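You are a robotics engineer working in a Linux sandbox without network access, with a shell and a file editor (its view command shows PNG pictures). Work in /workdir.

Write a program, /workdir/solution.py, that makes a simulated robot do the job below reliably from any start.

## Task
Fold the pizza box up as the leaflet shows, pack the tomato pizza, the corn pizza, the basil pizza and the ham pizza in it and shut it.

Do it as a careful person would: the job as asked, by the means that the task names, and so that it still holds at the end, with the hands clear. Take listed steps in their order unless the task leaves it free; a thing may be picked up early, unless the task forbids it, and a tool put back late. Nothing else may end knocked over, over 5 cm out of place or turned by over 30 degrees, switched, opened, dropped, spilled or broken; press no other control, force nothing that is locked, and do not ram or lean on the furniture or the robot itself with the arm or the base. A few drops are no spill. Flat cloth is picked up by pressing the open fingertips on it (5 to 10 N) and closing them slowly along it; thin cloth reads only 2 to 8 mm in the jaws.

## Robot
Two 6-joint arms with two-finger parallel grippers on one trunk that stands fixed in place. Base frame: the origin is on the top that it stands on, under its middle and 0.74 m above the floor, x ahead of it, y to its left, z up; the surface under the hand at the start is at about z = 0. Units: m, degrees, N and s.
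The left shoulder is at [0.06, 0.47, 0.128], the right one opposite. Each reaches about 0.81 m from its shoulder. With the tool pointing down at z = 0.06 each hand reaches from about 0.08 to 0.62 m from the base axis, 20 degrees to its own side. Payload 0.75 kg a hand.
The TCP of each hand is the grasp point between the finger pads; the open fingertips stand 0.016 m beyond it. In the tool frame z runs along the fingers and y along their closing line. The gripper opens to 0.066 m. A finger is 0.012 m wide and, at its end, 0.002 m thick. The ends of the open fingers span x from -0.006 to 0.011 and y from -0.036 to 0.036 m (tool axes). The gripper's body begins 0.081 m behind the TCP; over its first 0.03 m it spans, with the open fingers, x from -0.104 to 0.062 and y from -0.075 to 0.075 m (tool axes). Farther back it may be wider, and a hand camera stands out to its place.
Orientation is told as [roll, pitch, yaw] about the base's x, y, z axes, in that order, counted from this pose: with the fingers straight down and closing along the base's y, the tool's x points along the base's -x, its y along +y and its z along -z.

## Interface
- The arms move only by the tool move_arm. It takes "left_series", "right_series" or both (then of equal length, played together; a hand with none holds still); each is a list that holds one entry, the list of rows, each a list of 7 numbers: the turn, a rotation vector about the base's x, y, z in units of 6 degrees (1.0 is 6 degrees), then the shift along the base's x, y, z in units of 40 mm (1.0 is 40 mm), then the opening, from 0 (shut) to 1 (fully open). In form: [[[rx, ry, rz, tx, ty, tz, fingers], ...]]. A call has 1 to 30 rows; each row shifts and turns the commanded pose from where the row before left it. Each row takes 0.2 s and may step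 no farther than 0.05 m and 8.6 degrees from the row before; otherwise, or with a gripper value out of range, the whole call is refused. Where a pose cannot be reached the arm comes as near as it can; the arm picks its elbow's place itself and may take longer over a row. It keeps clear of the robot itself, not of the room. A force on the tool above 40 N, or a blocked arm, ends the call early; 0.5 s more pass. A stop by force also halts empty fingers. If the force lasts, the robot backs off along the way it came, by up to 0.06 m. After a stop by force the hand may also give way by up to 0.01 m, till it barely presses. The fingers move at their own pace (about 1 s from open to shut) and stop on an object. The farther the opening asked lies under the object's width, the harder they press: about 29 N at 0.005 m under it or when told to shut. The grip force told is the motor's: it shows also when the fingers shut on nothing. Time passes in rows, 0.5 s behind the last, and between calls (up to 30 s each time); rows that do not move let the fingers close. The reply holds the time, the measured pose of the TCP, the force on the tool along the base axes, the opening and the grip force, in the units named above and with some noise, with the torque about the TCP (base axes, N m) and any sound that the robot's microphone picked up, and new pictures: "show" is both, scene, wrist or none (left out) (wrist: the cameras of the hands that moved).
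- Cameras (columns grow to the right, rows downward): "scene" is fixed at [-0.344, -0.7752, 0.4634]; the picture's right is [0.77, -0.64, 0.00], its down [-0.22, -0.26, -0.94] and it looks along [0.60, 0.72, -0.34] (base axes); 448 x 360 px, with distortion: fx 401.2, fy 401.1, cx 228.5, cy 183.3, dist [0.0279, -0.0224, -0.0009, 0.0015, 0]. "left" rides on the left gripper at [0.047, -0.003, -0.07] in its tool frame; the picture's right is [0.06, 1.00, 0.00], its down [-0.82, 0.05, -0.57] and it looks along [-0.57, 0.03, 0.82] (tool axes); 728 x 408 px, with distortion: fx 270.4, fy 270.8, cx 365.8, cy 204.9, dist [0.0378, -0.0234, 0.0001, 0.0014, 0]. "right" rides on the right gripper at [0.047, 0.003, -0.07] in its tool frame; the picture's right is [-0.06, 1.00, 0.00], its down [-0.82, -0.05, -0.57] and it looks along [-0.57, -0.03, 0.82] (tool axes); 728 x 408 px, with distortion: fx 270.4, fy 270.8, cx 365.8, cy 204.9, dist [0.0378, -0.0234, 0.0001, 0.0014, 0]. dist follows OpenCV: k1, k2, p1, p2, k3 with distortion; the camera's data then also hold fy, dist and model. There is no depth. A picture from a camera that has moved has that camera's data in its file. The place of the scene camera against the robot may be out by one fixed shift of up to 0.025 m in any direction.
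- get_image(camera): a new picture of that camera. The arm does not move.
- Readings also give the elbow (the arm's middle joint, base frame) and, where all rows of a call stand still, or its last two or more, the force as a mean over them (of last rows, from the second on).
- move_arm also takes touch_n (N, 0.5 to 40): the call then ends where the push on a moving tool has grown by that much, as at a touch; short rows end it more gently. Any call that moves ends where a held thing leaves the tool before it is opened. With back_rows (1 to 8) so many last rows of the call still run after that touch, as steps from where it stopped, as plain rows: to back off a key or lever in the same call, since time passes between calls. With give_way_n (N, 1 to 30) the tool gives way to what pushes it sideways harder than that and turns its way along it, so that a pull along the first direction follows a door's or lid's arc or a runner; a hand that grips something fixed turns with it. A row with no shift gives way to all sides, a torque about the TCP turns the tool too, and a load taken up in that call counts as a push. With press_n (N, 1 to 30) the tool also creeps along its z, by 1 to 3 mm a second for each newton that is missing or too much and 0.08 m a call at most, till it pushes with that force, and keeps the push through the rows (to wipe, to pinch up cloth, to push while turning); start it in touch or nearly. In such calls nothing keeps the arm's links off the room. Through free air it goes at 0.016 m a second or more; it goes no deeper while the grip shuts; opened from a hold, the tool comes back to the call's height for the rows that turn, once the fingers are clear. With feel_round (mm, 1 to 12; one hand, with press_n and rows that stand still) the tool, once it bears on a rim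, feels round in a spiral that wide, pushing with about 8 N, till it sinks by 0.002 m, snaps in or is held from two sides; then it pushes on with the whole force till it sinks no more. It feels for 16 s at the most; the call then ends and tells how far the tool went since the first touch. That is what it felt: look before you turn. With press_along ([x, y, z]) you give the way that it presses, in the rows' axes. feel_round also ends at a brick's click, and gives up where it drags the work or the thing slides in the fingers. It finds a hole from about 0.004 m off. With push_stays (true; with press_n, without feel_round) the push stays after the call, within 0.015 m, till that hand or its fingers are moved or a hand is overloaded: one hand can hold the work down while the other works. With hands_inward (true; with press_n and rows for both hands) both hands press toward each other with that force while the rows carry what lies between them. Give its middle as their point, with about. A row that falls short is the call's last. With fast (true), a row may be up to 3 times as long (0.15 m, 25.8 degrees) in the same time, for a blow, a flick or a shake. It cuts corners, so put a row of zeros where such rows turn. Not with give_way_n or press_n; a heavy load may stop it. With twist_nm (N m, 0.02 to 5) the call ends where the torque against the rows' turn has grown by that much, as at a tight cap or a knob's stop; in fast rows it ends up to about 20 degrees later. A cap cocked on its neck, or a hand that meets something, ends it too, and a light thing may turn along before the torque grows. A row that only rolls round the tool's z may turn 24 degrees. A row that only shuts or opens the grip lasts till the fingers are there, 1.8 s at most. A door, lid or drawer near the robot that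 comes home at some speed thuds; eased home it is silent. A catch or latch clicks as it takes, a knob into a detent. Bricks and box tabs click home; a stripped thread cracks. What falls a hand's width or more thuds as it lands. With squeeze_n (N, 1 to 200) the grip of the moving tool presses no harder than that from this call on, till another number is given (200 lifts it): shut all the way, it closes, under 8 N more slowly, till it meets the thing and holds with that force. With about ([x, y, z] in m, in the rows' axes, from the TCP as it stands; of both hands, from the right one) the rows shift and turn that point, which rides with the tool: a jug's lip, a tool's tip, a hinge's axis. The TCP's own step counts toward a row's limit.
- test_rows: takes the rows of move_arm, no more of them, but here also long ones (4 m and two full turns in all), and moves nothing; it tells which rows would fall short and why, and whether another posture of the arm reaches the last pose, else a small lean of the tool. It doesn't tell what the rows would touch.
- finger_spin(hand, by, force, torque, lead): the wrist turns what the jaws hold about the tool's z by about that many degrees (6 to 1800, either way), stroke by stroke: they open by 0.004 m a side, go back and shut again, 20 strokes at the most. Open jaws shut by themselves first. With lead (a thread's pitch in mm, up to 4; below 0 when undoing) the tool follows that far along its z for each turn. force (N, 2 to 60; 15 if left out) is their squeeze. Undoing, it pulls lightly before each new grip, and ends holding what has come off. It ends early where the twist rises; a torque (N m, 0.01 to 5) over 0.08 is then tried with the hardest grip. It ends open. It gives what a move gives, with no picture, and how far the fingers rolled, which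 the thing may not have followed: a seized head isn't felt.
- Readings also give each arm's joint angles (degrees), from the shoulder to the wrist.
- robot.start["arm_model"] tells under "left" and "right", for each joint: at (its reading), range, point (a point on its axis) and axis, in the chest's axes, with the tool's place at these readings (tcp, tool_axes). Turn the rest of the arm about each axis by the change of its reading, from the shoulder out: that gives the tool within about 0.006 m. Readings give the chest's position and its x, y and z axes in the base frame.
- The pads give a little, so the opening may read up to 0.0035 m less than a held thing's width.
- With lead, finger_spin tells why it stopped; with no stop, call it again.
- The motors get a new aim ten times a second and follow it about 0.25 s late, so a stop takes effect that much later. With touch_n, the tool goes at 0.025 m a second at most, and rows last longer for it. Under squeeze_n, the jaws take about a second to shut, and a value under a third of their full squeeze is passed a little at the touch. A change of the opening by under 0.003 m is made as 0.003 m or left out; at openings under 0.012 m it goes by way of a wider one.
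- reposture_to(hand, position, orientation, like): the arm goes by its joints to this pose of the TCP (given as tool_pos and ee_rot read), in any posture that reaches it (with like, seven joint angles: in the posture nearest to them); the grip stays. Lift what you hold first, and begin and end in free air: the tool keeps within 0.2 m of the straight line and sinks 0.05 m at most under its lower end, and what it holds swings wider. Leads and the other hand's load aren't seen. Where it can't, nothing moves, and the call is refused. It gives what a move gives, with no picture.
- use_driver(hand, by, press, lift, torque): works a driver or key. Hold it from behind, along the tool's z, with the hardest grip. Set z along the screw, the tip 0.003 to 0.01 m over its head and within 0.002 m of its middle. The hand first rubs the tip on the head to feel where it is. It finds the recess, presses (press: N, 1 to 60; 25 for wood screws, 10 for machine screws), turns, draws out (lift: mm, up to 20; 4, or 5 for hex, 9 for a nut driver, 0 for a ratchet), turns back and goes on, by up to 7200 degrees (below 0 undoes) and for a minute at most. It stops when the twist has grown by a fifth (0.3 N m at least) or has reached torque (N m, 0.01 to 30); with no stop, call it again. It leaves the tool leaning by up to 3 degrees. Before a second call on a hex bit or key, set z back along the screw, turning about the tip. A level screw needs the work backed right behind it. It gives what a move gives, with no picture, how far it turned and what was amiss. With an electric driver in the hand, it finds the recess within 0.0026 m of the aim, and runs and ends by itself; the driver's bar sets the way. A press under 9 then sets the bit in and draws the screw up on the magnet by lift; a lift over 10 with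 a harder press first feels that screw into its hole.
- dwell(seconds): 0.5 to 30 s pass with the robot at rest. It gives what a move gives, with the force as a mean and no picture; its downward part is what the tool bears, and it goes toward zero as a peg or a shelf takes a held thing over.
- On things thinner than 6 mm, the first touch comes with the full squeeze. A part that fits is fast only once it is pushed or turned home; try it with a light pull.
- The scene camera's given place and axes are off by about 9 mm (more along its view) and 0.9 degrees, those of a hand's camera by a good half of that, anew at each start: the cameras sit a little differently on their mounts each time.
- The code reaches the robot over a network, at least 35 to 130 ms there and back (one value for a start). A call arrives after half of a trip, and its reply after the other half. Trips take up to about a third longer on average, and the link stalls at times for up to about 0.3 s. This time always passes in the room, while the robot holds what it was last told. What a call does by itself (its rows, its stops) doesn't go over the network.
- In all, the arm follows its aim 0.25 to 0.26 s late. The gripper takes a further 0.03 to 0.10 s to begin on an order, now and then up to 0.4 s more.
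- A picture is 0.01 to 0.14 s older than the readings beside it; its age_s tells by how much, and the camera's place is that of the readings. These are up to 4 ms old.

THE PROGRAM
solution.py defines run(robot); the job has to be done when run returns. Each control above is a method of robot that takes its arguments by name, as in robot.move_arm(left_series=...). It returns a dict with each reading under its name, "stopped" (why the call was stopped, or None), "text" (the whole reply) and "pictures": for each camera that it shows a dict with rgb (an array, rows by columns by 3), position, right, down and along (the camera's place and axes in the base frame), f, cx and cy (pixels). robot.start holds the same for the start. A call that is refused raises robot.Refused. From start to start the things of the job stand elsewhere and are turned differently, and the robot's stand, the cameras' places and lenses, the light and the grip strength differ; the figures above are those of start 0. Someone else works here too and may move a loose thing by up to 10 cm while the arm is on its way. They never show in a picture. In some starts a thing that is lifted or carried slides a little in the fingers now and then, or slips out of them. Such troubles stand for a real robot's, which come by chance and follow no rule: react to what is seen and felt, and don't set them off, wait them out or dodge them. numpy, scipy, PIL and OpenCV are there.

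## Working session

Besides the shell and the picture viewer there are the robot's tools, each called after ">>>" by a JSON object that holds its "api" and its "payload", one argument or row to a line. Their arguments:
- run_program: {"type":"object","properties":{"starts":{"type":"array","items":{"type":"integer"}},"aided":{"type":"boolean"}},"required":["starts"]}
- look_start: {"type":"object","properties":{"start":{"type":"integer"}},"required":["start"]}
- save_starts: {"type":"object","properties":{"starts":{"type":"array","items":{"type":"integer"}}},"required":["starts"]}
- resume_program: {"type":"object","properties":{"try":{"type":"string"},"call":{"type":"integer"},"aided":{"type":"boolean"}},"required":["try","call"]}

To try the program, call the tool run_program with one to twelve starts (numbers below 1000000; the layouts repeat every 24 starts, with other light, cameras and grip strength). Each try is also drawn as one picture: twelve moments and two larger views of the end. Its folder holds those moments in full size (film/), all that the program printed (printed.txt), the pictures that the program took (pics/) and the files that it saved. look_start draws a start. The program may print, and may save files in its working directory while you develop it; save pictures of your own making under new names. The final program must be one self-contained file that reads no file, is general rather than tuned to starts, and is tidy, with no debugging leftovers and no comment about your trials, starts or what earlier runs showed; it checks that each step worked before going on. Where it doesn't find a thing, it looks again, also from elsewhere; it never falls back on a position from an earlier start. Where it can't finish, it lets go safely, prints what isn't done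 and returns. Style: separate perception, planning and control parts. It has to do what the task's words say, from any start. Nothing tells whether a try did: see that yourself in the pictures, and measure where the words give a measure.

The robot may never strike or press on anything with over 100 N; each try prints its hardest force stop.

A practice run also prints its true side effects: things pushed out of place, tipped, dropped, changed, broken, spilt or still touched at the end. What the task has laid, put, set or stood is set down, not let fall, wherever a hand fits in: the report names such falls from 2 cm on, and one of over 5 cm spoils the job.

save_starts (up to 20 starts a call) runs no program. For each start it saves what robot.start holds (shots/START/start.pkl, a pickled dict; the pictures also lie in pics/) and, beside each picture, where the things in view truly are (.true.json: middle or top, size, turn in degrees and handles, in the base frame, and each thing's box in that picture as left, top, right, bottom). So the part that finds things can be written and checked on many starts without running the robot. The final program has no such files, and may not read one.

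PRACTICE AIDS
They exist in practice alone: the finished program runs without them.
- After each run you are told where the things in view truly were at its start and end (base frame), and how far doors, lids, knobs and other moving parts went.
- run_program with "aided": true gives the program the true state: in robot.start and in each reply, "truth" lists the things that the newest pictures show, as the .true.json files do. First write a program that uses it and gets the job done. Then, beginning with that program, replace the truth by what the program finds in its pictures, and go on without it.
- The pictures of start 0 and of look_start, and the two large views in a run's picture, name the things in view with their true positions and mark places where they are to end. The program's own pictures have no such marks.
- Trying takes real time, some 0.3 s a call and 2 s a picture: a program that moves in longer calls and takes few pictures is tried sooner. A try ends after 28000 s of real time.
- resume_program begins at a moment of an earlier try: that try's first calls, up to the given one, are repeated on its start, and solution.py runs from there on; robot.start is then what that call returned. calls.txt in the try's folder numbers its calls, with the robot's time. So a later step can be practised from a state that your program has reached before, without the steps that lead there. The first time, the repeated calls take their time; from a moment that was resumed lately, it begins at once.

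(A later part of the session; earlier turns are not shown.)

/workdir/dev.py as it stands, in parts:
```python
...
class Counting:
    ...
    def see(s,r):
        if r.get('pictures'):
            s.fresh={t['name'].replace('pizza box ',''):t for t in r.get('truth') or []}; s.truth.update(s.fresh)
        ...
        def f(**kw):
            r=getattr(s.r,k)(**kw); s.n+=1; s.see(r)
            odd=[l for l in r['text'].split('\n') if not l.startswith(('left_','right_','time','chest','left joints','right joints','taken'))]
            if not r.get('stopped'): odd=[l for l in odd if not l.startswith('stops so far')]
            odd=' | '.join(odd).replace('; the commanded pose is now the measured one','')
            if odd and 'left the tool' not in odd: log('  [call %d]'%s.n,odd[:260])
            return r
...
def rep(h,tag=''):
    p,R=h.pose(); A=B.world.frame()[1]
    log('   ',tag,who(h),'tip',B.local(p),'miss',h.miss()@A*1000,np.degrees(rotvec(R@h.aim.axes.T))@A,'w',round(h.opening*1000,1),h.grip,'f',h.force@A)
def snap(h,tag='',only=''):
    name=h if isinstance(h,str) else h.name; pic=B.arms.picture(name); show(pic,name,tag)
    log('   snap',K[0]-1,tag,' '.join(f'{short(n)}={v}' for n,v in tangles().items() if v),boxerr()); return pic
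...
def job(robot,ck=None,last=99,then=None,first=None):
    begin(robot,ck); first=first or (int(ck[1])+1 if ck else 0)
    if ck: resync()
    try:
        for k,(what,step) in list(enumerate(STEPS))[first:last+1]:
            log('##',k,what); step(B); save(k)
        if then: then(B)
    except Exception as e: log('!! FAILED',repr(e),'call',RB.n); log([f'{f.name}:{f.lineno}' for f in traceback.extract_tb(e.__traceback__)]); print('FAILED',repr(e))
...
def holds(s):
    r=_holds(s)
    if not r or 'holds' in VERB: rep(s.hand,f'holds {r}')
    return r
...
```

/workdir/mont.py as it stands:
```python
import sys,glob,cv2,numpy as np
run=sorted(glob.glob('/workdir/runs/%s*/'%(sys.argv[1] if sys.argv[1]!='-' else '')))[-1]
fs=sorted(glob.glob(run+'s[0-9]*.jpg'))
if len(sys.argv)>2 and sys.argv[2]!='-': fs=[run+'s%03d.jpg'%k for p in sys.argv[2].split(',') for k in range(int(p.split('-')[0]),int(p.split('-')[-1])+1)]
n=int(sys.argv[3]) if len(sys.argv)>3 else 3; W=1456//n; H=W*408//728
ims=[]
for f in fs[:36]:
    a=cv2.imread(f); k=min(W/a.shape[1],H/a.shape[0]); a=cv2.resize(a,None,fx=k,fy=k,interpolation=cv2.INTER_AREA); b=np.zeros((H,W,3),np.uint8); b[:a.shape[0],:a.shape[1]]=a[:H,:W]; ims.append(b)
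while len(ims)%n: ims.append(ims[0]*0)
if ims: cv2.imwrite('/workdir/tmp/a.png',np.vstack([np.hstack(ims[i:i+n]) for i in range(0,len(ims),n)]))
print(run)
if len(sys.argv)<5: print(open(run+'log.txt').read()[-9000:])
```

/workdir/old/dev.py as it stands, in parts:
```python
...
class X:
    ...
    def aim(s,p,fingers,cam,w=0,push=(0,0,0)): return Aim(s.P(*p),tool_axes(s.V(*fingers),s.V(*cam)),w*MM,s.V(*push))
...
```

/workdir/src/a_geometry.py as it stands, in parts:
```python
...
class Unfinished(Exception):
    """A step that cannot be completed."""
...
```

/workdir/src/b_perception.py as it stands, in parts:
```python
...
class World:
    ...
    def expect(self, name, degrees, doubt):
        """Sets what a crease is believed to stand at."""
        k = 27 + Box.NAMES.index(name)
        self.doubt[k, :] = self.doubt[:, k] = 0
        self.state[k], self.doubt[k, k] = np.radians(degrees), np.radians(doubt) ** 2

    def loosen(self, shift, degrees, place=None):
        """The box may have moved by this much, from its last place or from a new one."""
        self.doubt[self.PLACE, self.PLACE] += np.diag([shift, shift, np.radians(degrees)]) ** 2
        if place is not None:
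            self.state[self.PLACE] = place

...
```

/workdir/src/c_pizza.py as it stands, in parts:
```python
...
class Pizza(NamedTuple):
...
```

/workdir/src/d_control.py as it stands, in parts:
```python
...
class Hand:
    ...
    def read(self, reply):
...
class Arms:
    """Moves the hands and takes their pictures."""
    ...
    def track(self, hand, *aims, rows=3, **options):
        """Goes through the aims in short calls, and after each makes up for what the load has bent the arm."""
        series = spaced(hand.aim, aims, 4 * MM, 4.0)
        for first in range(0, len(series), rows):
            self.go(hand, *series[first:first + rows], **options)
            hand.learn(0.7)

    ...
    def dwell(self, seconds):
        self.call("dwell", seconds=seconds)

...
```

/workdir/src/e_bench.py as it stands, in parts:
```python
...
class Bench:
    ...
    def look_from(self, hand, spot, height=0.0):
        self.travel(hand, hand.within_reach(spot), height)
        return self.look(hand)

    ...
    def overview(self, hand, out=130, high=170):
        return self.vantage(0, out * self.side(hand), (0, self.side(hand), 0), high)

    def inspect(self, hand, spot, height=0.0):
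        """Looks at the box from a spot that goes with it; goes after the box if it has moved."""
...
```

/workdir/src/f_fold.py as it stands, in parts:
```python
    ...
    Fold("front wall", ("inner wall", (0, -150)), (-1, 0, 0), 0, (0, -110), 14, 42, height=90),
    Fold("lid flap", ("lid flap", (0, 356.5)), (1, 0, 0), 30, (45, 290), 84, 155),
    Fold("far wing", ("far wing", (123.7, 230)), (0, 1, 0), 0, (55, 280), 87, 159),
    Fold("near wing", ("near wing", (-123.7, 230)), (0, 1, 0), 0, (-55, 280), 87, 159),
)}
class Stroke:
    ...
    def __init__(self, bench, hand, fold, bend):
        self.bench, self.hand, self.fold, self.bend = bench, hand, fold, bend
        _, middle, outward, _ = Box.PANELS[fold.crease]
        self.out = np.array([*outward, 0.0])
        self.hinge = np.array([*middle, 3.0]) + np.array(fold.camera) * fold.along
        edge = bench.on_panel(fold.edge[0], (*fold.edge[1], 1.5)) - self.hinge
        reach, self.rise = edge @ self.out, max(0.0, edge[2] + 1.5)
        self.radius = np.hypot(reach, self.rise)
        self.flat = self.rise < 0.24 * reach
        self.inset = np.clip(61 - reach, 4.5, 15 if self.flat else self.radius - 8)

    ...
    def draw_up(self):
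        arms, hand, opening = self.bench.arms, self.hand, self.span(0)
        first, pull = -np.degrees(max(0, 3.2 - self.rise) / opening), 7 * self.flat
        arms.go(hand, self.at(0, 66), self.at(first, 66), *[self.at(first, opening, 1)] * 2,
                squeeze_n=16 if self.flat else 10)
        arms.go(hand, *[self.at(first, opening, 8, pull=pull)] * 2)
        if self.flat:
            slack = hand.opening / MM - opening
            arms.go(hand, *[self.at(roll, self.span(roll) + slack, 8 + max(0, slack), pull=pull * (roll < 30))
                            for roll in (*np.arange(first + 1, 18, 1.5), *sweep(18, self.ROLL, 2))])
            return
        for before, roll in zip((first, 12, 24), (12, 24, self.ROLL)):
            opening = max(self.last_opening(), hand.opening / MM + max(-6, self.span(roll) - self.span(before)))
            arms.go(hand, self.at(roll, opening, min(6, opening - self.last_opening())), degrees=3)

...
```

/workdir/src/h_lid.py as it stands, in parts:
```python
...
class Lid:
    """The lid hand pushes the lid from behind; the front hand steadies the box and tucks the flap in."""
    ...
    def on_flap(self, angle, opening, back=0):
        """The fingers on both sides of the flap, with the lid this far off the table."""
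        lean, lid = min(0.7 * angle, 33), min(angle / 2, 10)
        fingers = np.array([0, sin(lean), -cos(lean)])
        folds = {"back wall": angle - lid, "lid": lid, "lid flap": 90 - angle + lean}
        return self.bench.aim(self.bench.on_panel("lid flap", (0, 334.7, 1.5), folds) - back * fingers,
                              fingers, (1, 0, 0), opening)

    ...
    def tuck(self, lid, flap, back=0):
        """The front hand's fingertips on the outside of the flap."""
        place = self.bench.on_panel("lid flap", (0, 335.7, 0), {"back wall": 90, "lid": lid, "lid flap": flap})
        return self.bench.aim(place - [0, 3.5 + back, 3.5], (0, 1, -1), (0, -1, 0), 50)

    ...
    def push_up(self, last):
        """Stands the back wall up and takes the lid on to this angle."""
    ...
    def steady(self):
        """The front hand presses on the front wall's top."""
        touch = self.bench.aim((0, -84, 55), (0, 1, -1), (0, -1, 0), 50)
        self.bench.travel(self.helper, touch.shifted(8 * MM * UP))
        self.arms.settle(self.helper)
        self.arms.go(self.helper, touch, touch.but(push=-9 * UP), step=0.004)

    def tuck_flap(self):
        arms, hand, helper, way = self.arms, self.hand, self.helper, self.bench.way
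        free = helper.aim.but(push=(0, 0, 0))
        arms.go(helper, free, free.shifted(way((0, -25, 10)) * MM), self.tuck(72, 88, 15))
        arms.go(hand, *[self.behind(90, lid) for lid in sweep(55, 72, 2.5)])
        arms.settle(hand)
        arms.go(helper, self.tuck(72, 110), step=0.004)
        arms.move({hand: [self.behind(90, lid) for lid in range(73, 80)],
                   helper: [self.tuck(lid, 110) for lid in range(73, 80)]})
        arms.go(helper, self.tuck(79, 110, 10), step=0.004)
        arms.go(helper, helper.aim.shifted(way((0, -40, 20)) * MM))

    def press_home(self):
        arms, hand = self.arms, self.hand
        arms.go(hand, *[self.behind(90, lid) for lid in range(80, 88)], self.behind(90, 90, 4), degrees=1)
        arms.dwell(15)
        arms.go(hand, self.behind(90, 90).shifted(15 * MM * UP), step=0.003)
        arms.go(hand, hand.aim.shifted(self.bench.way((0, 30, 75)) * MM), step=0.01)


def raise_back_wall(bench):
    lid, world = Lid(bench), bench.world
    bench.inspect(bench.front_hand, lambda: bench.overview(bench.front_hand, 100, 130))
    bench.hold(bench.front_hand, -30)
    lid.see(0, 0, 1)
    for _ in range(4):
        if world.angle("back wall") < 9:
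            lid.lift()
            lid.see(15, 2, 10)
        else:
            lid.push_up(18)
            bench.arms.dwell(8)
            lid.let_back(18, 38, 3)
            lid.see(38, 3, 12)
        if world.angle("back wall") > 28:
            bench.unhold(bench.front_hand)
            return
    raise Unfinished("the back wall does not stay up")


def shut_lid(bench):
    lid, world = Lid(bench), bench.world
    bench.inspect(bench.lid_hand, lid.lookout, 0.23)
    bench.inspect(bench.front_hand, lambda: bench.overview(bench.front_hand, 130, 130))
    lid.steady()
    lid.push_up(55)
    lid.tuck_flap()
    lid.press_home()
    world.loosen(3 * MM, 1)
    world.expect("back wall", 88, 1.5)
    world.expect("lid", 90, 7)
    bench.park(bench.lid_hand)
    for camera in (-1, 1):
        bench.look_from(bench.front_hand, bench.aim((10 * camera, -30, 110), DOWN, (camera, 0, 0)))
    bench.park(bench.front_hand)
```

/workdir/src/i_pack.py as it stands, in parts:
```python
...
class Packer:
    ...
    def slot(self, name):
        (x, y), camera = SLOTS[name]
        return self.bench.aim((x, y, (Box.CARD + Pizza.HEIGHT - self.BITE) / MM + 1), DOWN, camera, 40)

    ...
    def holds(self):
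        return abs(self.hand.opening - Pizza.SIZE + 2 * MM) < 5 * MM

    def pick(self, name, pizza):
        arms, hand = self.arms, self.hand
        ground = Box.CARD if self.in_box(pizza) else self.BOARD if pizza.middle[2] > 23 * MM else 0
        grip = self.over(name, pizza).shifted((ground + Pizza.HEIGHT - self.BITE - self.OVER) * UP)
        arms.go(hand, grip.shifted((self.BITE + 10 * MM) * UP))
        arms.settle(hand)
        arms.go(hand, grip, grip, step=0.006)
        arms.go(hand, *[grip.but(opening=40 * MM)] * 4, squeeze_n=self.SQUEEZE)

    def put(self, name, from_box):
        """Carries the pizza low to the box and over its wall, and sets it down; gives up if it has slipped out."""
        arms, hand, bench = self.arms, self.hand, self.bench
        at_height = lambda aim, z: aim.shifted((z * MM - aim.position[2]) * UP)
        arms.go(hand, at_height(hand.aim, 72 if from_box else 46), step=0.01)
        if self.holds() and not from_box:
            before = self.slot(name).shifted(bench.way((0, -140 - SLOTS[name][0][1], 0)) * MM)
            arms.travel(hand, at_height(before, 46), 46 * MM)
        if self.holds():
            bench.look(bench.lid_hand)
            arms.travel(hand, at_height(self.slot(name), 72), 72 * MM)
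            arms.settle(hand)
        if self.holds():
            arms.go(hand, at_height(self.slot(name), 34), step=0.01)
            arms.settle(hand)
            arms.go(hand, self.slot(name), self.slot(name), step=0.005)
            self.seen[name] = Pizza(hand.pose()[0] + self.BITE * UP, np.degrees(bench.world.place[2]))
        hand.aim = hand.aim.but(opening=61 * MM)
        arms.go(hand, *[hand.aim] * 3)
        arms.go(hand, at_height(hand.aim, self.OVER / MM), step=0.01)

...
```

```bash
cd /workdir; python3 mont.py - - 6 | sed -E 's/ (nfe|ffe|nbe|fbe|nw|fw|wt|iw|FW)=[89][0-9](\/[89][0-9])?//g' | grep -v "touch dz\|close d" | cut -c1-150
```

```text
/workdir/runs/089_start0/
resync {'lid flap': (89, 37), 'far wing': (91, 0), 'far back ear': (90, 84)} [-2.5 -9.2] unseen ['front wall', 'wall top', 'inner wall', 'near front e
## 6 crease the lid's flap and wings
 look 0 c657 L  [192   0] 1 err [-4  2  0] -1 lf=38 nwg=94 fwg=2/0 
 look 1 c673 L  [192   1] 1 err [-4  2  0] -1 lf=93 nwg=93 fwg=2/0 
 look 2 c675 L  [192   1] 1 err [-4  2  0] -1 lf=94 nwg=94 fwg=2/0 
 look 3 c687 L  [194   0] 1 err [-4  4  0] -1 lf=94 nwg=94 fwg=4/0 
 look 4 c696 L  [194  -1] 1 err [-5  3  0] -1 lf=94 nwg=94 fwg=3/0 
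 look 5 c707 L  [195  -1] 1 err [-5  4  0] -1 lf=94 nwg=94 fwg=3/0 
 look 6 c719 L  [196  -3] 1 err [-4  3  0] -0 lf=93 nwg=94 fwg=3/0 
 look 7 c731 L  [198  -4] 1 err [-4  4  0] -0 lf=93 nwg=94 fwg=3/0 
 look 8 c743 L  [199  -4] 1 err [-4  4  0] -0 lf=93 nwg=94 fwg=4/1 
 look 9 c755 L  [200  -4] 2 err [-4  4  0] -1 lf=93 nwg=94 fwg=3/0 
 look 10 c767 L  [202  -5] 2 err [-5  4  0] -1 lf=93 nwg=94 fwg=2/0 
 look 11 c779 L  [203  -6] 2 err [-3  5  0] -1 lf=93 nwg=94 fwg=10/5 
!! FAILED Unfinished('the far wing does not stay up') call 789
['job:97', 'crease_lid:204', 'crease:137']
```

```bash
cd /workdir; grep "touch\|close" runs/089_start0/log.txt | cut -c1-150 | tr '\n' ';'; python3 mont.py - 2,3,8,11 2 q
```

```text
    touch dz -0.1;    close d=28 slip=3 end=12 L tip [ 26.9 293.8   6.2] miss [-3.1  1.5 -1.6] [0.2 0.1 0. ] w 9.9 0.1 f [-2.   4.3 20.2];    touch dz -0.1;    touch dz -0.1;    touch dz -0.1;    touch dz -0.1;    touch dz -0.0;    touch dz -0.1;    touch dz -0.0;    touch dz -0.1;    touch dz -0.1;    touch dz -0.0;/workdir/runs/089_start0/
```

View /workdir/tmp/a.png

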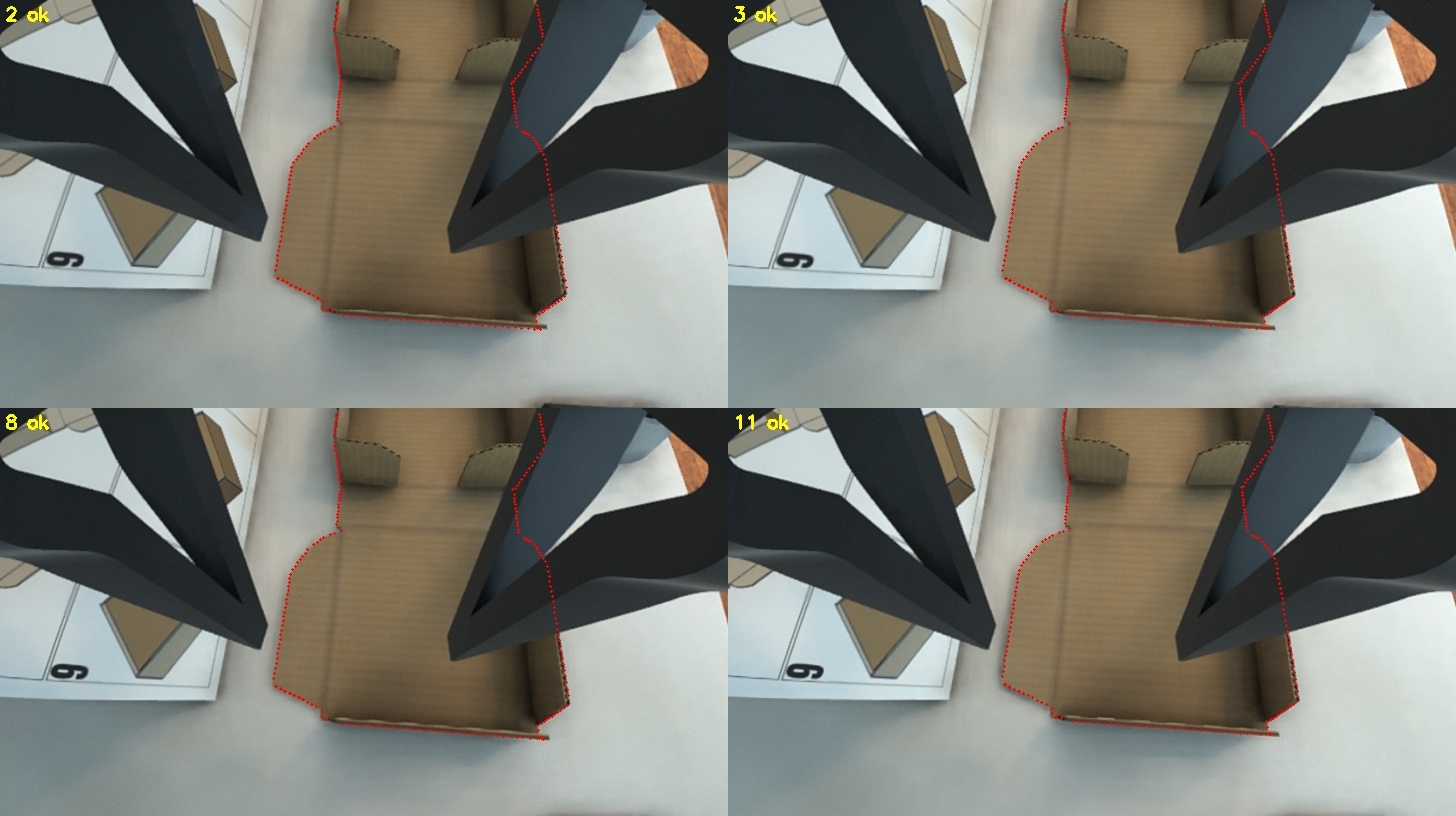

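```bash
cd /workdir; python3 - <<'E'
p='/workdir/src/f_fold.py'; s=open(p).read()
s=s.replace("first, pull = -np.degrees(max(0, 3.2 - self.rise) / opening), 7 * self.flat","first, pull = (-np.degrees(3.2 / opening), 7) if self.flat else (0, 0)")
s=s.replace("reach, self.rise = edge @ self.out, max(0.0, edge[2] + 1.5)","reach, self.rise = edge @ self.out, (edge[2] + 1.5) * (edge[2] > 3)")
open(p,'w').write(s)
E
```

```text
(no output)
```

>>> {"api": "resume_program", "payload": {
  "try": "087_start0",
  "call": 650,
  "aided": true
}}

```text
start 0: the program ran to its end; ended at 2002 s after 277 calls; force stops 0; side effects: none; picture: runs/090_start0/film.png
truly, at the start (base frame, m): pizza box middle [0.188, 0.071, 0.002], turned 29.0 degrees; tomato pizza middle [0.112, -0.203, 0.021], turned -85.0 degrees; pizza box inside top [0.187, 0.072, 0.003], turned 29.0 degrees; corn pizza middle [0.115, -0.297, 0.021], turned -2.0 degrees; basil pizza middle [0.219, -0.292, 0.021], turned 94.0 degrees; ham pizza middle [0.215, -0.198, 0.021], turned 179.0 degrees; pizza box right lid wing middle [0.164, 0.322, 0.002], turned to 0.0 degrees (shut 90.0, open 0.0); wooden serving board middle [0.165, -0.247, 0.006], turned -88.0 degrees; pizza box right back ear middle [0.229, 0.227, 0.002], turned to 0.0 degrees (shut 90.0, open 0.0); leaflet middle [0.462, 0.102, 0.133], turned -88.0 degrees
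truly, at the end (base frame, m): pizza box middle [0.185, -0.005, 0.002], turned 3.0 degrees; tomato pizza middle [0.16, 0.04, 0.012], turned -88.0 degrees; pizza box inside top [0.184, -0.003, 0.003], turned 3.0 degrees; corn pizza middle [0.225, 0.025, 0.012], turned 92.0 degrees; basil pizza middle [0.212, -0.044, 0.012], turned -178.0 degrees; ham pizza middle [0.149, -0.035, 0.012], turned 92.0 degrees; wooden serving board middle [0.165, -0.247, 0.006], turned -88.0 degrees; pizza box lid middle [0.18, 0.099, 0.122], turned to 57.2 degrees (shut 90.0, open 0.0); pizza box lid flap middle [0.182, 0.059, 0.199], turned to 93.8 degrees (shut 90.0, open 0.0); pizza box right lid wing middle [0.263, 0.083, 0.121], turned to 88.1 degrees (shut 90.0, open 0.0); pizza box wall top middle [0.189, -0.093, 0.052], turned to 88.5 degrees (shut 90.0, open 0.0); pizza box left lid wing middle [0.1, 0.076, 0.121], turned to 93.0 degrees (shut 90.0, open 0.0); pizza box front wall middle [0.189, -0.097, 0.027], turned to 89.4 degrees (shut 90.0, open 0.0); pizza box inner wall middle [0.189, -0.09, 0.027], turned to 90.7 degrees (shut 90.0, open 0.0); pizza box back wall middle [0.179, 0.104, 0.02], turned to 47.0 degrees (shut 90.0, open 0.0); pizza box right back ear middle [0.239, 0.088, 0.027], turned to 86.3 degrees (shut 90.0, open 0.0)
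truly, parts that move: pizza box right lid wing turns from 90 (shut) to 0 (open) degrees: 0 at the start, 0 to 152.6 on the way, 88.1 at the end; pizza box right back ear turns from 90 (shut) to 0 (open) degrees: 0 at the start, 0 to 90.1 on the way, 86.3 at the end; pizza box left lid wing turns from 90 (shut) to 0 (open) degrees: 93.5 at the start, 93 to 93.5 on the way, 93 at the end; pizza box lid flap turns from 90 (shut) to 0 (open) degrees: 37.2 at the start, 37.2 to 159.9 on the way, 93.8 at the end; pizza box lid turns from 90 (shut) to 0 (open) degrees: 0.1 at the start, -1 to 91.8 on the way, 57.2 at the end; pizza box left back ear turns from 90 (shut) to 0 (open) degrees: 86.7 at the start, 86.5 to 90.1 on the way, 87.5 at the end; pizza box back wall turns from 90 (shut) to 0 (open) degrees: -0.1 at the start, -0.1 to 90.5 on the way, 47 at the end; pizza box left side turns from 90 (shut) to 0 (open) degrees: 89.1 at the start, 89.1 to 89.5 on the way, 89.4 at the end
```

```bash
cd /workdir; python3 mont.py - - 6 | sed -E 's/ (nfe|ffe|nbe|fbe|nw|fw|wt|iw|FW)=[89][0-9](\/[89][0-9])?//g' | grep -v "touch dz\|close d" | cut -c1-150
```

```text
/workdir/runs/090_start0/
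resync {'lid flap': (89, 37), 'far wing': (91, 0), 'far back ear': (90, 84)} [-2.5 -9.2] unseen ['front wall', 'wall top', 'inner wall', 'near front e
## 6 crease the lid's flap and wings
 look 0 c657 L  [192   0] 1 err [-4  2  0] -1 lf=37 nwg=94 
 look 1 c673 L  [192   1] 1 err [-4  2  0] -1 lf=93 nwg=93 fwg=2/0 
 look 2 c675 L  [193   1] 1 err [-5  3  0] -1 lf=93 nwg=94 fwg=2/0 
 look 3 c687 L  [195  -2] 1 err [-6  4  0] -0 lf=93 nwg=94 fwg=16 
 look 4 c701 L  [190  -5] 4 err [-5  3  0] -1 lf=93 nwg=94 fwg=25/36 
 look 5 c718 L  [189  -7] 4 err [-4  4  0] -1 lf=93 nwg=94 fwg=87 
 look 6 c720 L  [190  -6] 4 err [-5  3  0] -1 lf=93 nwg=94 fwg=88 
== checkpoint 6 call 720
## 7 raise the back wall
 look 7 c724 F  [191  -4] 4 err [-6  2  0] -1 lf=93 nwg=94 
 look 8 c728 L  [191  -6] 4 err [-6  3  0] -1 lf=93 
    lift L tip [ -0.7 276.  158. ] miss [-0.7  0.3  3.6] [-0.7  0.3 -0.2] w 40.3 0.0 f [ 0.4  0.2 -1.3]
   snap 9 lift lf=86 lid=-1 nwg=93 err [-6  3  0] -1
 look 10 c741 L  [192  -5] 4 err [-6  3  0] -1 BW=14/16 lf=93/86 
    push_up L tip [  1.8  69.3 127.3] miss [ 1.8 -0.9 -1.9] [0.4 0.1 0.1] w 49.8 0.1 f [0.  4.8 0.5]
   snap 11 push_up lid=22 nwg=93 fwg=88 lf=86 BW=90 err [-6  3  0] -1
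 look 12 c750 L  [192  -3] 4 err [-7  1  0] -1 BW=42 lid=9 lf=93/86 
== checkpoint 7 call 751
## 8 pack the pizzas
 pizza 13 c756 tomato at [ -84. -197.   30.] score 1.88 err [ 8. -2.  1.] 1 tilt 0
    holds True F tip [ -85.9 -197.8   44.3] miss [-1.5 -0.8 -1.7] [-0.4 -0.1  0.4] w 49.0 2.8 f [-0.7 -0.2 -2.2]
    holds True F tip [ -27.  -140.8   46.4] miss [-0.  -0.8  0.4] [-0.3 -0.   0.1] w 49.0 2.8 f [-1.3 -1.4 -0.3]
 look 14 c765 L  [191  -3] 3 err [-6  1  0] -0 lid=9 lf=93/86 nwg=93 fwg=87 
    holds True F tip [-27.5  39.8  69.1] miss [-0.5 -1.2 -2.9] [-0.3  0.4 -0.3] w 49.0 2.9 f [ 0.9  3.1 -2. ]
 pizza 15 c778 tomato at [-24.  45.  18.] score 1.58 err [ 5. -2. -2.] 0 tilt 0
 pizza 16 c780 corn at [ -86. -291.   32.] score 1.95 err [ 9. -2.  3.] 1 tilt 0
    holds False F tip [ -83.3 -290.7   46.9] miss [2.3 0.3 0.9] [ 0.5 -0.1 -0.9] w 46.7 4.7 f [ 0.2  0.4 -1.5]
    holds False F tip [ -83.3 -290.7   46.9] miss [2.3 0.3 0.9] [ 0.5 -0.1 -0.9] w 46.7 4.7 f [ 0.2  0.4 -1.5]
    holds False F tip [ -83.3 -290.7   46.9] miss [2.3 0.3 0.9] [ 0.5 -0.1 -0.9] w 46.7 4.7 f [ 0.2  0.4 -1.5]
 pizza 17 c789 corn at [ -83. -290.   32.] score 1.94 err [ 8. -2.  3.] 1 tilt 0
    holds True F tip [ -83.6 -288.5   46.5] miss [-0.7  1.2  0.5] [ 0.4 -0.5  0.3] w 49.0 2.8 f [-0.  -0.3 -1.6]
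    holds True F tip [  41.9 -140.5   45.5] miss [ 0.9 -0.5 -0.5] [-0.3  0.1 -0.2] w 49.0 2.5 f [-2.9 -1.2 -0.6]
 look 18 c798 L  [191  -3] 3 err [-6  1  0] -0 lid=9 lf=93/86 nwg=93 fwg=87 
    holds True F tip [40.7 26.9 73.1] miss [-0.3 -0.1  1.1] [ 0.3 -0.2  0.1] w 49.0 2.9 f [ 0.7  0.7 -2.1]
 pizza 19 c812 corn at [40. 27. 18.] score 1.79 err [ 5.  0. -2.] 1 tilt 0
 pizza 20 c814 basil at [  17. -290.   28.] score 1.91 err [ 7. -0. -1.] 1 tilt 0
    holds False F tip [  18.4 -291.7   47.5] miss [ 1.3 -1.2  1.5] [-0.4 -0.1 -0.5] w 47.9 3.4 f [ 0.2 -0.7 -1.8]
    holds False F tip [  18.4 -291.7   47.5] miss [ 1.3 -1.2  1.5] [-0.4 -0.1 -0.5] w 47.9 3.4 f [ 0.2 -0.7 -1.8]
    holds False F tip [  18.4 -291.7   47.5] miss [ 1.3 -1.2  1.5] [-0.4 -0.1 -0.5] w 47.9 3.4 f [ 0.2 -0.7 -1.8]
 pizza 21 c826 basil at [  17. -292.   26.] score 1.88 err [ 6. -0. -3.] 0 tilt 0
    holds False F tip [  17.8 -292.5   46.9] miss [ 0.3 -0.1  0.9] [-0.1 -0.4 -0. ] w 47.1 3.8 f [-1.   0.1 -1.8]
    holds False F tip [  17.8 -292.5   46.9] miss [ 0.3 -0.1  0.9] [-0.1 -0.4 -0. ] w 47.1 3.8 f [-1.   0.1 -1.8]
    holds False F tip [  17.8 -292.5   46.9] miss [ 0.3 -0.1  0.9] [-0.1 -0.4 -0. ] w 47.1 3.8 f [-1.   0.1 -1.8]
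 pizza 22 c838 basil at [  17. -293.   28.] score 1.88 err [ 6. -1. -1.] 0 tilt 0
    holds True F tip [  19.3 -294.3   48.3] miss [ 1.8 -1.3  2.3] [ 0.  -0.2  0.6] w 49.0 2.8 f [-0.1 -0.4 -1.4]
    holds True F tip [  25.2 -141.4   45.2] miss [-1.8 -1.4 -0.8] [-0.2 -0.1  0. ] w 49.0 2.5 f [-1.3 -1.8 -0.3]
 look 23 c846 L FAIL [191  -3] 3 err [-6  1  0] -0 lid=9 lf=93/86 nwg=93 fwg=87 
    holds True F tip [ 25.4 -39.2  72.1] miss [-1.6  0.8  0.1] [-0.1 -0.3  0.1] w 49.0 3.0 f [-0.7  0.  -1.9]
 pizza 24 c860 basil at [ 25. -41.  18.] score 1.69 err [ 6. -1. -2.] 0 tilt 0
 pizza 25 c862 ham at [  19. -198.   28.] score 1.98 err [ 7. -2. -1.] 1 tilt 0
    holds False F tip [  18.3 -199.5   45.8] miss [-0.9 -1.1 -0.2] [-0.   0.1  0.1] w 48.3 3.3 f [ 0.1  0.1 -1.7]
    holds False F tip [  18.3 -199.5   45.8] miss [-0.9 -1.1 -0.2] [-0.   0.1  0.1] w 48.3 3.3 f [ 0.1  0.1 -1.7]
    holds False F tip [  18.3 -199.5   45.8] miss [-0.9 -1.1 -0.2] [-0.   0.1  0.1] w 48.3 3.3 f [ 0.1  0.1 -1.7]
 pizza 26 c873 ham at [  18. -197.   28.] score 1.96 err [ 6. -2. -1.] 1 tilt 0
    holds True F tip [  19.1 -197.3   46.4] miss [ 0.8 -0.7  0.4] [ 0.2 -0.  -0.3] w 49.4 2.2 f [-0.9  0.1 -2. ]
    holds True F tip [ -42.5 -140.5   44.2] miss [-1.5 -0.5 -1.8] [-0.4  0.3  0.1] w 49.4 3.1 f [-1.1 -1.2  0.1]
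 look 27 c881 L  [191  -4] 3 err [-6  1  0] -0 lid=9 lf=93/86 nwg=93 fwg=87 
    holds True F tip [-41.5 -27.1  72.7] miss [-0.5 -0.1  0.7] [-0.4  0.1  0. ] w 49.4 1.9 f [ 0.7 -0.7 -1.2]
 pizza 28 c893 ham at [-38. -27.  16.] score 1.89 err [ 6. -0. -4.] 1 tilt 0
== checkpoint 8 call 893
## 9 shut the lid
 look 29 c895 L  [191  -4] 3 err [-6  1  0] -0 BW=41 lid=9 lf=93/86 
 look 30 c897 F  [191  -3] 4 err [-6  0  0] -1 lid=9 lf=93/86 nwg=93 fwg=87 
    push_up L tip [ 1.1 27.5 96.5] miss [ 1.1  0.7 -2. ] [0.4 0.  0. ] w 49.4 0.1 f [-0.4  3.6  1. ]
   snap 31 push_up lid=57 lf=86 nwg=93 fwg=88 BW=90 err [-6  0  0] -1
    tuck_flap L tip [-0.4 12.3 68. ] miss [-0.4 -0.4  1.2] [ 0.1  0.  -0.3] w 49.4 0.0 f [0.4 2.2 1.1]
   snap 32 tuck_flap lid=81 lf=96 nwg=93 BW=90 fwg=88 err [-7 -2  0] -1
    press_home L tip [ -0.9  41.2 138.3] miss [-0.9  0.1 -2.5] [ 0.2  0.2 -0.1] w 49.4 0.0 f [ 0.2  1.2 -1.4]
   snap 33 press_home lid=57 lf=92 nwg=93 fwg=88 BW=71 err [-7 -2  0] -1
 look 34 c923 F FAIL [191  -3] 4 err [-7 -2  0] -1 lid=90/56 lf=93 nwg=93 fwg=87 
 look 35 c926 F FAIL [191  -3] 4 err [-7 -2  0] -1 lid=90/58 lf=93/95 nwg=93 fwg=87 
== checkpoint 9 call 927
```

```bash
cd /workdir; python3 - <<'E'
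p='/workdir/src/f_fold.py'; s=open(p).read()
s=s.replace('(45, 290), 84, 155)','(45, 290), 73, 136)').replace('(55, 280), 87, 159)','(55, 280), 84, 151)').replace('(-55, 280), 87, 159)','(-55, 280), 84, 151)')
open(p,'w').write(s)
p='/workdir/src/i_pack.py'; s=open(p).read()
s=s.replace('return abs(self.hand.opening - Pizza.SIZE + 2 * MM) < 5 * MM','return 40 * MM < self.hand.opening < 58 * MM')
s=s.replace('DOWN, camera, 40)','DOWN, camera, 30)').replace('grip.but(opening=40 * MM)] * 4','grip.but(opening=30 * MM)] * 4')
s=s.replace('''        arms.go(hand, at_height(hand.aim, 72 if from_box else 46), step=0.01)
        if self.holds() and not''','''        if self.holds():
            arms.go(hand, at_height(hand.aim, 72 if from_box else 46), step=0.01)
        if self.holds() and not''')
open(p,'w').write(s)
p='/workdir/src/h_lid.py'; s=open(p).read()
s=s.replace('''"lid flap": 90 - angle + lean}''','''"lid flap": self.world.angle("lid flap") - angle + lean}''')
s=s.replace("lean, lid = min(0.7 * angle, 33), min(angle / 2, 10)","lean, lid = 0.6 * angle, min(angle / 2, 10)")
a=s.index('def shut_lid(bench):')
s=s[:a]+'''def shut_lid(bench):
    lid, world = Lid(bench), bench.world
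    for _ in range(3):
        bench.inspect(bench.lid_hand, lid.lookout, 0.23)
        bench.inspect(bench.front_hand, lambda: bench.overview(bench.front_hand, 130, 130))
        lid.steady()
        lid.push_up(55)
        lid.tuck_flap()
        lid.press_home()
        if lid.stays_shut():
            return
        lid.see(48, 56, 8)
    raise Unfinished("the lid does not stay shut")
'''
s=s.replace('''

def raise_back_wall''','''
    def stays_shut(self):
        bench, world = self.bench, self.world
        self.arms.dwell(10)
        world.loosen(3 * MM, 1)
        for name, angle, doubt in (("back wall", 88, 1.5), ("lid", 90, 3), ("lid flap", 89, 2)):
            world.expect(name, angle, doubt)
        if not bench.look_from(self.hand, bench.overview(self.hand, 150, 170), 0.17):
            return False
        for camera in (-1, 1):
            bench.look_from(self.hand, bench.aim((10 * camera, -20, 110), DOWN, (camera, 0, 0)))
        return world.angle("back wall") + world.angle("lid") > 173


def raise_back_wall''')
s=s.replace('''        arms.go(helper, self.tuck(72, 110), step=0.004)
''','''        arms.track(helper, self.tuck(72, 108), self.tuck(72, 108))
''').replace("self.tuck(lid, 110)","self.tuck(lid, 108)").replace("self.tuck(79, 110, 10)","self.tuck(79, 108, 10)")
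open(p,'w').write(s)
E
python3 mock.py | head; cat > solution.py <<'E'
import sys; sys.path.insert(0,'/workdir')
import dev
from dev import *
def watch(cls,names):
    for name in names:
        def mk(f,name):
            def g(s,*a,**k):
                r=f(s,*a,**k); rep(B().lid_hand,name); snap(B().front_hand,name); return r
            return g
        setattr(cls,name,mk(getattr(cls,name),name))
B=lambda: dev.B
watch(Lid,['lift','tuck_flap','press_home'])
_m=Arms.move
def move(s,ways,*a,**k):
    if len(ways)>1: rep(B().front_hand,'tuck'); snap(B().front_hand,'tuck72')
    _m(s,ways,*a,**k)
    if len(ways)>1: rep(B().front_hand,'tuck'); snap(B().front_hand,'tuck79')
Arms.move=move
def run(robot):
    job(robot,("087",6),first=6)
E
```

```text
(no output)
```

>>> {"api": "resume_program", "payload": {
  "try": "087_start0",
  "call": 650,
  "aided": true
}}

```text
start 0: the program ran to its end; ended at 1938 s after 226 calls; force stops 0; side effects: none; picture: runs/091_start0/film.png
truly, at the start (base frame, m): pizza box middle [0.188, 0.071, 0.002], turned 29.0 degrees; tomato pizza middle [0.112, -0.203, 0.021], turned -85.0 degrees; pizza box inside top [0.187, 0.072, 0.003], turned 29.0 degrees; corn pizza middle [0.115, -0.297, 0.021], turned -2.0 degrees; basil pizza middle [0.219, -0.292, 0.021], turned 94.0 degrees; ham pizza middle [0.215, -0.198, 0.021], turned 179.0 degrees; pizza box right lid wing middle [0.164, 0.322, 0.002], turned to 0.0 degrees (shut 90.0, open 0.0); wooden serving board middle [0.165, -0.247, 0.006], turned -88.0 degrees; pizza box right back ear middle [0.229, 0.227, 0.002], turned to 0.0 degrees (shut 90.0, open 0.0); leaflet middle [0.462, 0.102, 0.133], turned -88.0 degrees
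truly, at the end (base frame, m): pizza box middle [0.184, -0.004, 0.002], turned 4.0 degrees; tomato pizza middle [0.155, 0.038, 0.012], turned -87.0 degrees; pizza box inside top [0.184, -0.002, 0.003], turned 4.0 degrees; corn pizza middle [0.22, 0.024, 0.012], turned 94.0 degrees; basil pizza middle [0.216, -0.045, 0.012], turned -176.0 degrees; ham pizza middle [0.147, -0.035, 0.012], turned 94.0 degrees; pizza box wall top middle [0.191, -0.092, 0.052], turned to 88.1 degrees (shut 90.0, open 0.0); pizza box front wall middle [0.191, -0.096, 0.027], turned to 89.4 degrees (shut 90.0, open 0.0); wooden serving board middle [0.165, -0.247, 0.006], turned -88.0 degrees; pizza box right side middle [0.271, 0.002, 0.027], turned to 89.1 degrees (shut 90.0, open 0.0); pizza box left side middle [0.097, -0.01, 0.027], turned to 89.1 degrees (shut 90.0, open 0.0); pizza box lid middle [0.177, 0.09, 0.124], turned to 55.5 degrees (shut 90.0, open 0.0); pizza box lid flap middle [0.181, 0.042, 0.21], turned to 58.4 degrees (shut 90.0, open 0.0); pizza box left lid wing middle [0.098, 0.064, 0.121], turned to 92.8 degrees (shut 90.0, open 0.0); pizza box right lid wing middle [0.262, 0.076, 0.121], turned to 86.4 degrees (shut 90.0, open 0.0); pizza box right back ear middle [0.236, 0.09, 0.027], turned to 86.7 degrees (shut 90.0, open 0.0)
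truly, parts that move: pizza box right lid wing turns from 90 (shut) to 0 (open) degrees: 0 at the start, 0 to 149.4 on the way, 86.4 at the end; pizza box right back ear turns from 90 (shut) to 0 (open) degrees: 0 at the start, 0 to 90.1 on the way, 86.7 at the end; pizza box left lid wing turns from 90 (shut) to 0 (open) degrees: 93.5 at the start, 92.8 to 93.5 on the way, 92.8 at the end; pizza box lid flap turns from 90 (shut) to 0 (open) degrees: 37.2 at the start, 35 to 141.4 on the way, 58.4 at the end; pizza box lid turns from 90 (shut) to 0 (open) degrees: 0.1 at the start, -0.8 to 89.2 on the way, 55.5 at the end; pizza box left back ear turns from 90 (shut) to 0 (open) degrees: 86.7 at the start, 86.6 to 90.1 on the way, 87.5 at the end; pizza box back wall turns from 90 (shut) to 0 (open) degrees: -0.1 at the start, -0.4 to 90.6 on the way, 53.2 at the end; pizza box left side turns from 90 (shut) to 0 (open) degrees: 89.1 at the start, 89.1 to 89.1 on the way, 89.1 at the end
FAILED error("OpenCV(4.12.0) /io/opencv/modules/imgproc/src/imgwarp.cpp:1703: error: (-215:Assertion failed) !_map1.empty() in function 'remap'\n")
```

```bash
cd /workdir; cat > lg.sh <<'E'
python3 mont.py ${1:--} - 6 | sed -E 's/ (nfe|ffe|nbe|fbe|nw|fw|wt|iw|FW)=(8[6-9]|9[0-4])(\/(8[6-9]|9[0-4]))?\b//g; s/ (nbe|fbe|nfe|ffe)=-[23][0-9](\/-[23][0-9])?//g' | grep -v "touch dz\|close d" | cut -c1-150
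E
sh lg.sh
```

```text
/workdir/runs/091_start0/
resync {'lid flap': (89, 37), 'far wing': (91, 0), 'far back ear': (90, 84)} [-2.5 -9.2] unseen ['front wall', 'wall top', 'inner wall', 'near front e
## 6 crease the lid's flap and wings
 look 0 c657 L  [192   0] 1 err [-3  2  0] -1 lf=37 nwg=94 fbe=83 fwg=2/0 
 look 1 c669 L  [192   0] 1 err [-4  2  0] -1 lf=78 nwg=93 fbe=83 fwg=2/0 
 look 2 c671 L  [193  -1] 1 err [-5  3  0] -1 lf=78 nwg=93 fbe=83 fwg=2/0 
 look 3 c683 L  [190  -3] 3 err [-5  4  0] -1 lf=78 nwg=93 fbe=83 fwg=9/16 
 look 4 c698 L  [188  -4] 5 err [-5  3  0] -1 lf=78 nwg=93 fbe=83 fwg=25/34 
 look 5 c717 L  [188  -4] 5 err [-5  3  0] -1 lf=78 nwg=93 fbe=83 fwg=86 
 look 6 c719 L  [189  -3] 5 err [-6  3  0] -1 lf=78 nwg=93 fbe=84 fwg=86 
== checkpoint 6 call 719
## 7 raise the back wall
 look 7 c723 F  [190  -2] 5 err [-7  1  0] -1 wt=85/89 iw=95/90 lf=78 nwg=93 ffe=85/90 
 look 8 c727 L  [190  -3] 5 err [-7  3  0] -1 wt=85/89 iw=95/91 lf=78 fbe=83 
    lift L tip [ -0.9 282.3 157.6] miss [-0.9 -0.3  1.7] [-0.3 -0.3 -0.3] w 40.3 0.0 f [-0.2  0.3 -1.2]
   snap 9 lift lf=79 fbe=84 lid=-1 nwg=93 err [-7  3  0] -1
 look 10 c739 L  [190  -2] 5 err [-7  2  0] -1 wt=85/88 iw=95/91 BW=15/17 lf=78 fbe=83 fwg=86 
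 look 11 c747 L  [190  -2] 5 err [-7  1  0] -1 wt=85/88 iw=95/91 BW=41 lid=8 lf=78 fbe=83/85 
== checkpoint 7 call 748
## 8 pack the pizzas
 pizza 12 c753 tomato at [ -88. -197.   30.] score 1.89 err [ 7. -2.  1.] 1 tilt 0
 look 13 c762 L  [190  -2] 5 err [-7  1  0] -1 wt=85/88 iw=95/91 lid=8 lf=78 nwg=93 fwg=86 
 pizza 14 c775 tomato at [-27.  42.  20.] score 1.60 err [ 6. -2.  0.] 0 tilt 0
 pizza 15 c778 corn at [ -91. -290.   32.] score 1.95 err [ 9. -2.  3.] 1 tilt 0
 look 16 c787 L  [189  -2] 5 err [-6  2  0] -1 wt=85/88 iw=95/91 lid=8 lf=78 nwg=93 fwg=86 
 pizza 17 c796 corn at [37. 26. 18.] score 1.79 err [ 5. -1. -2.] 1 tilt 0
 pizza 18 c798 basil at [  11. -293.   28.] score 1.89 err [ 6. -1. -1.] 1 tilt 0
 look 19 c807 L FAIL [189  -2] 5 err [-6  2  0] -1 wt=85/88 iw=95/91 lid=8 lf=78 nwg=93 fwg=86 
 pizza 20 c820 basil at [ 27. -40.  16.] score 1.70 err [ 6.  1. -4.] 0 tilt 0
 pizza 21 c822 ham at [  15. -200.   28.] score 1.98 err [ 7. -2. -1.] 1 tilt 0
 look 22 c831 L  [189  -2] 5 err [-6  2  0] -1 wt=85/88 iw=95/91 lid=8 lf=78 nwg=93 fwg=86 
 pizza 23 c844 ham at [-40. -25.  18.] score 1.96 err [ 6. -0. -2.] 1 tilt 0
== checkpoint 8 call 844
## 9 shut the lid
 look 24 c846 L  [189  -2] 5 err [-6  2  0] -1 wt=85/88 iw=95/91 BW=41 lid=8 lf=78 
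 look 25 c848 F  [190  -2] 5 err [-7  1  0] -1 wt=85/88 iw=95/91 lid=8 lf=78 nwg=93 fwg=86 
    tuck F tip [  1.8 -77.9  80.6] miss [1.8 0.3 0. ] [ 0.1 -0.5 -0.2] w 49.8 0.1 f [-0.7 -6.6  2.7]
   snap 26 tuck72 lid=80 lf=83 nwg=93 fwg=88 BW=86 err [-6  3  0] -1
    tuck F tip [  2.5 -86.3  58. ] miss [ 2.5 -5.3 -2. ] [-0.5 -0.  -0.4] w 49.8 0.1 f [-0.5 -7.7  2.9]
   snap 27 tuck79 lf=90 lid=75 nwg=93 fwg=88 BW=91 err [-6  4  0] -1
    tuck_flap L tip [ 0.3  8.5 76.5] miss [ 0.3 -4.3  9.7] [-1.4  0.  -0.3] w 50.2 0.0 f [-0.3  6.2 11.1]
   snap 28 tuck_flap lid=75 lf=88 nwg=93 fwg=88 BW=90 err [-7  2  0] -1
    press_home L tip [  1.   42.1 139.2] miss [ 1.   1.1 -1.7] [-0.2  0.4 -0.5] w 50.2 0.1 f [-0.9  0.3 -1.3]
   snap 29 press_home lid=57 lf=58 nwg=93 fwg=86 BW=71 err [-6 -2  0] -1
 look 30 c874 L FAIL [190  -2] 5 err [-6 -2  0] -1 wt=85/88 BW=88/53 lid=90/56 lf=89/58 nwg=93 fbe=83/87 fwg=86 
!! FAILED error("OpenCV(4.12.0) /io/opencv/modules/imgproc/src/imgwarp.cpp:1703: error: (-215:Assertion failed) !_map1.empty() in function 'remap'\n")
['job:97', 'shut_lid:147', 'see:75', 'inspect:97', 'look_from:84', 'look:80', 'observe:48', 'observe:281', 'update:306', 'search_place:61', 'search_pl
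```

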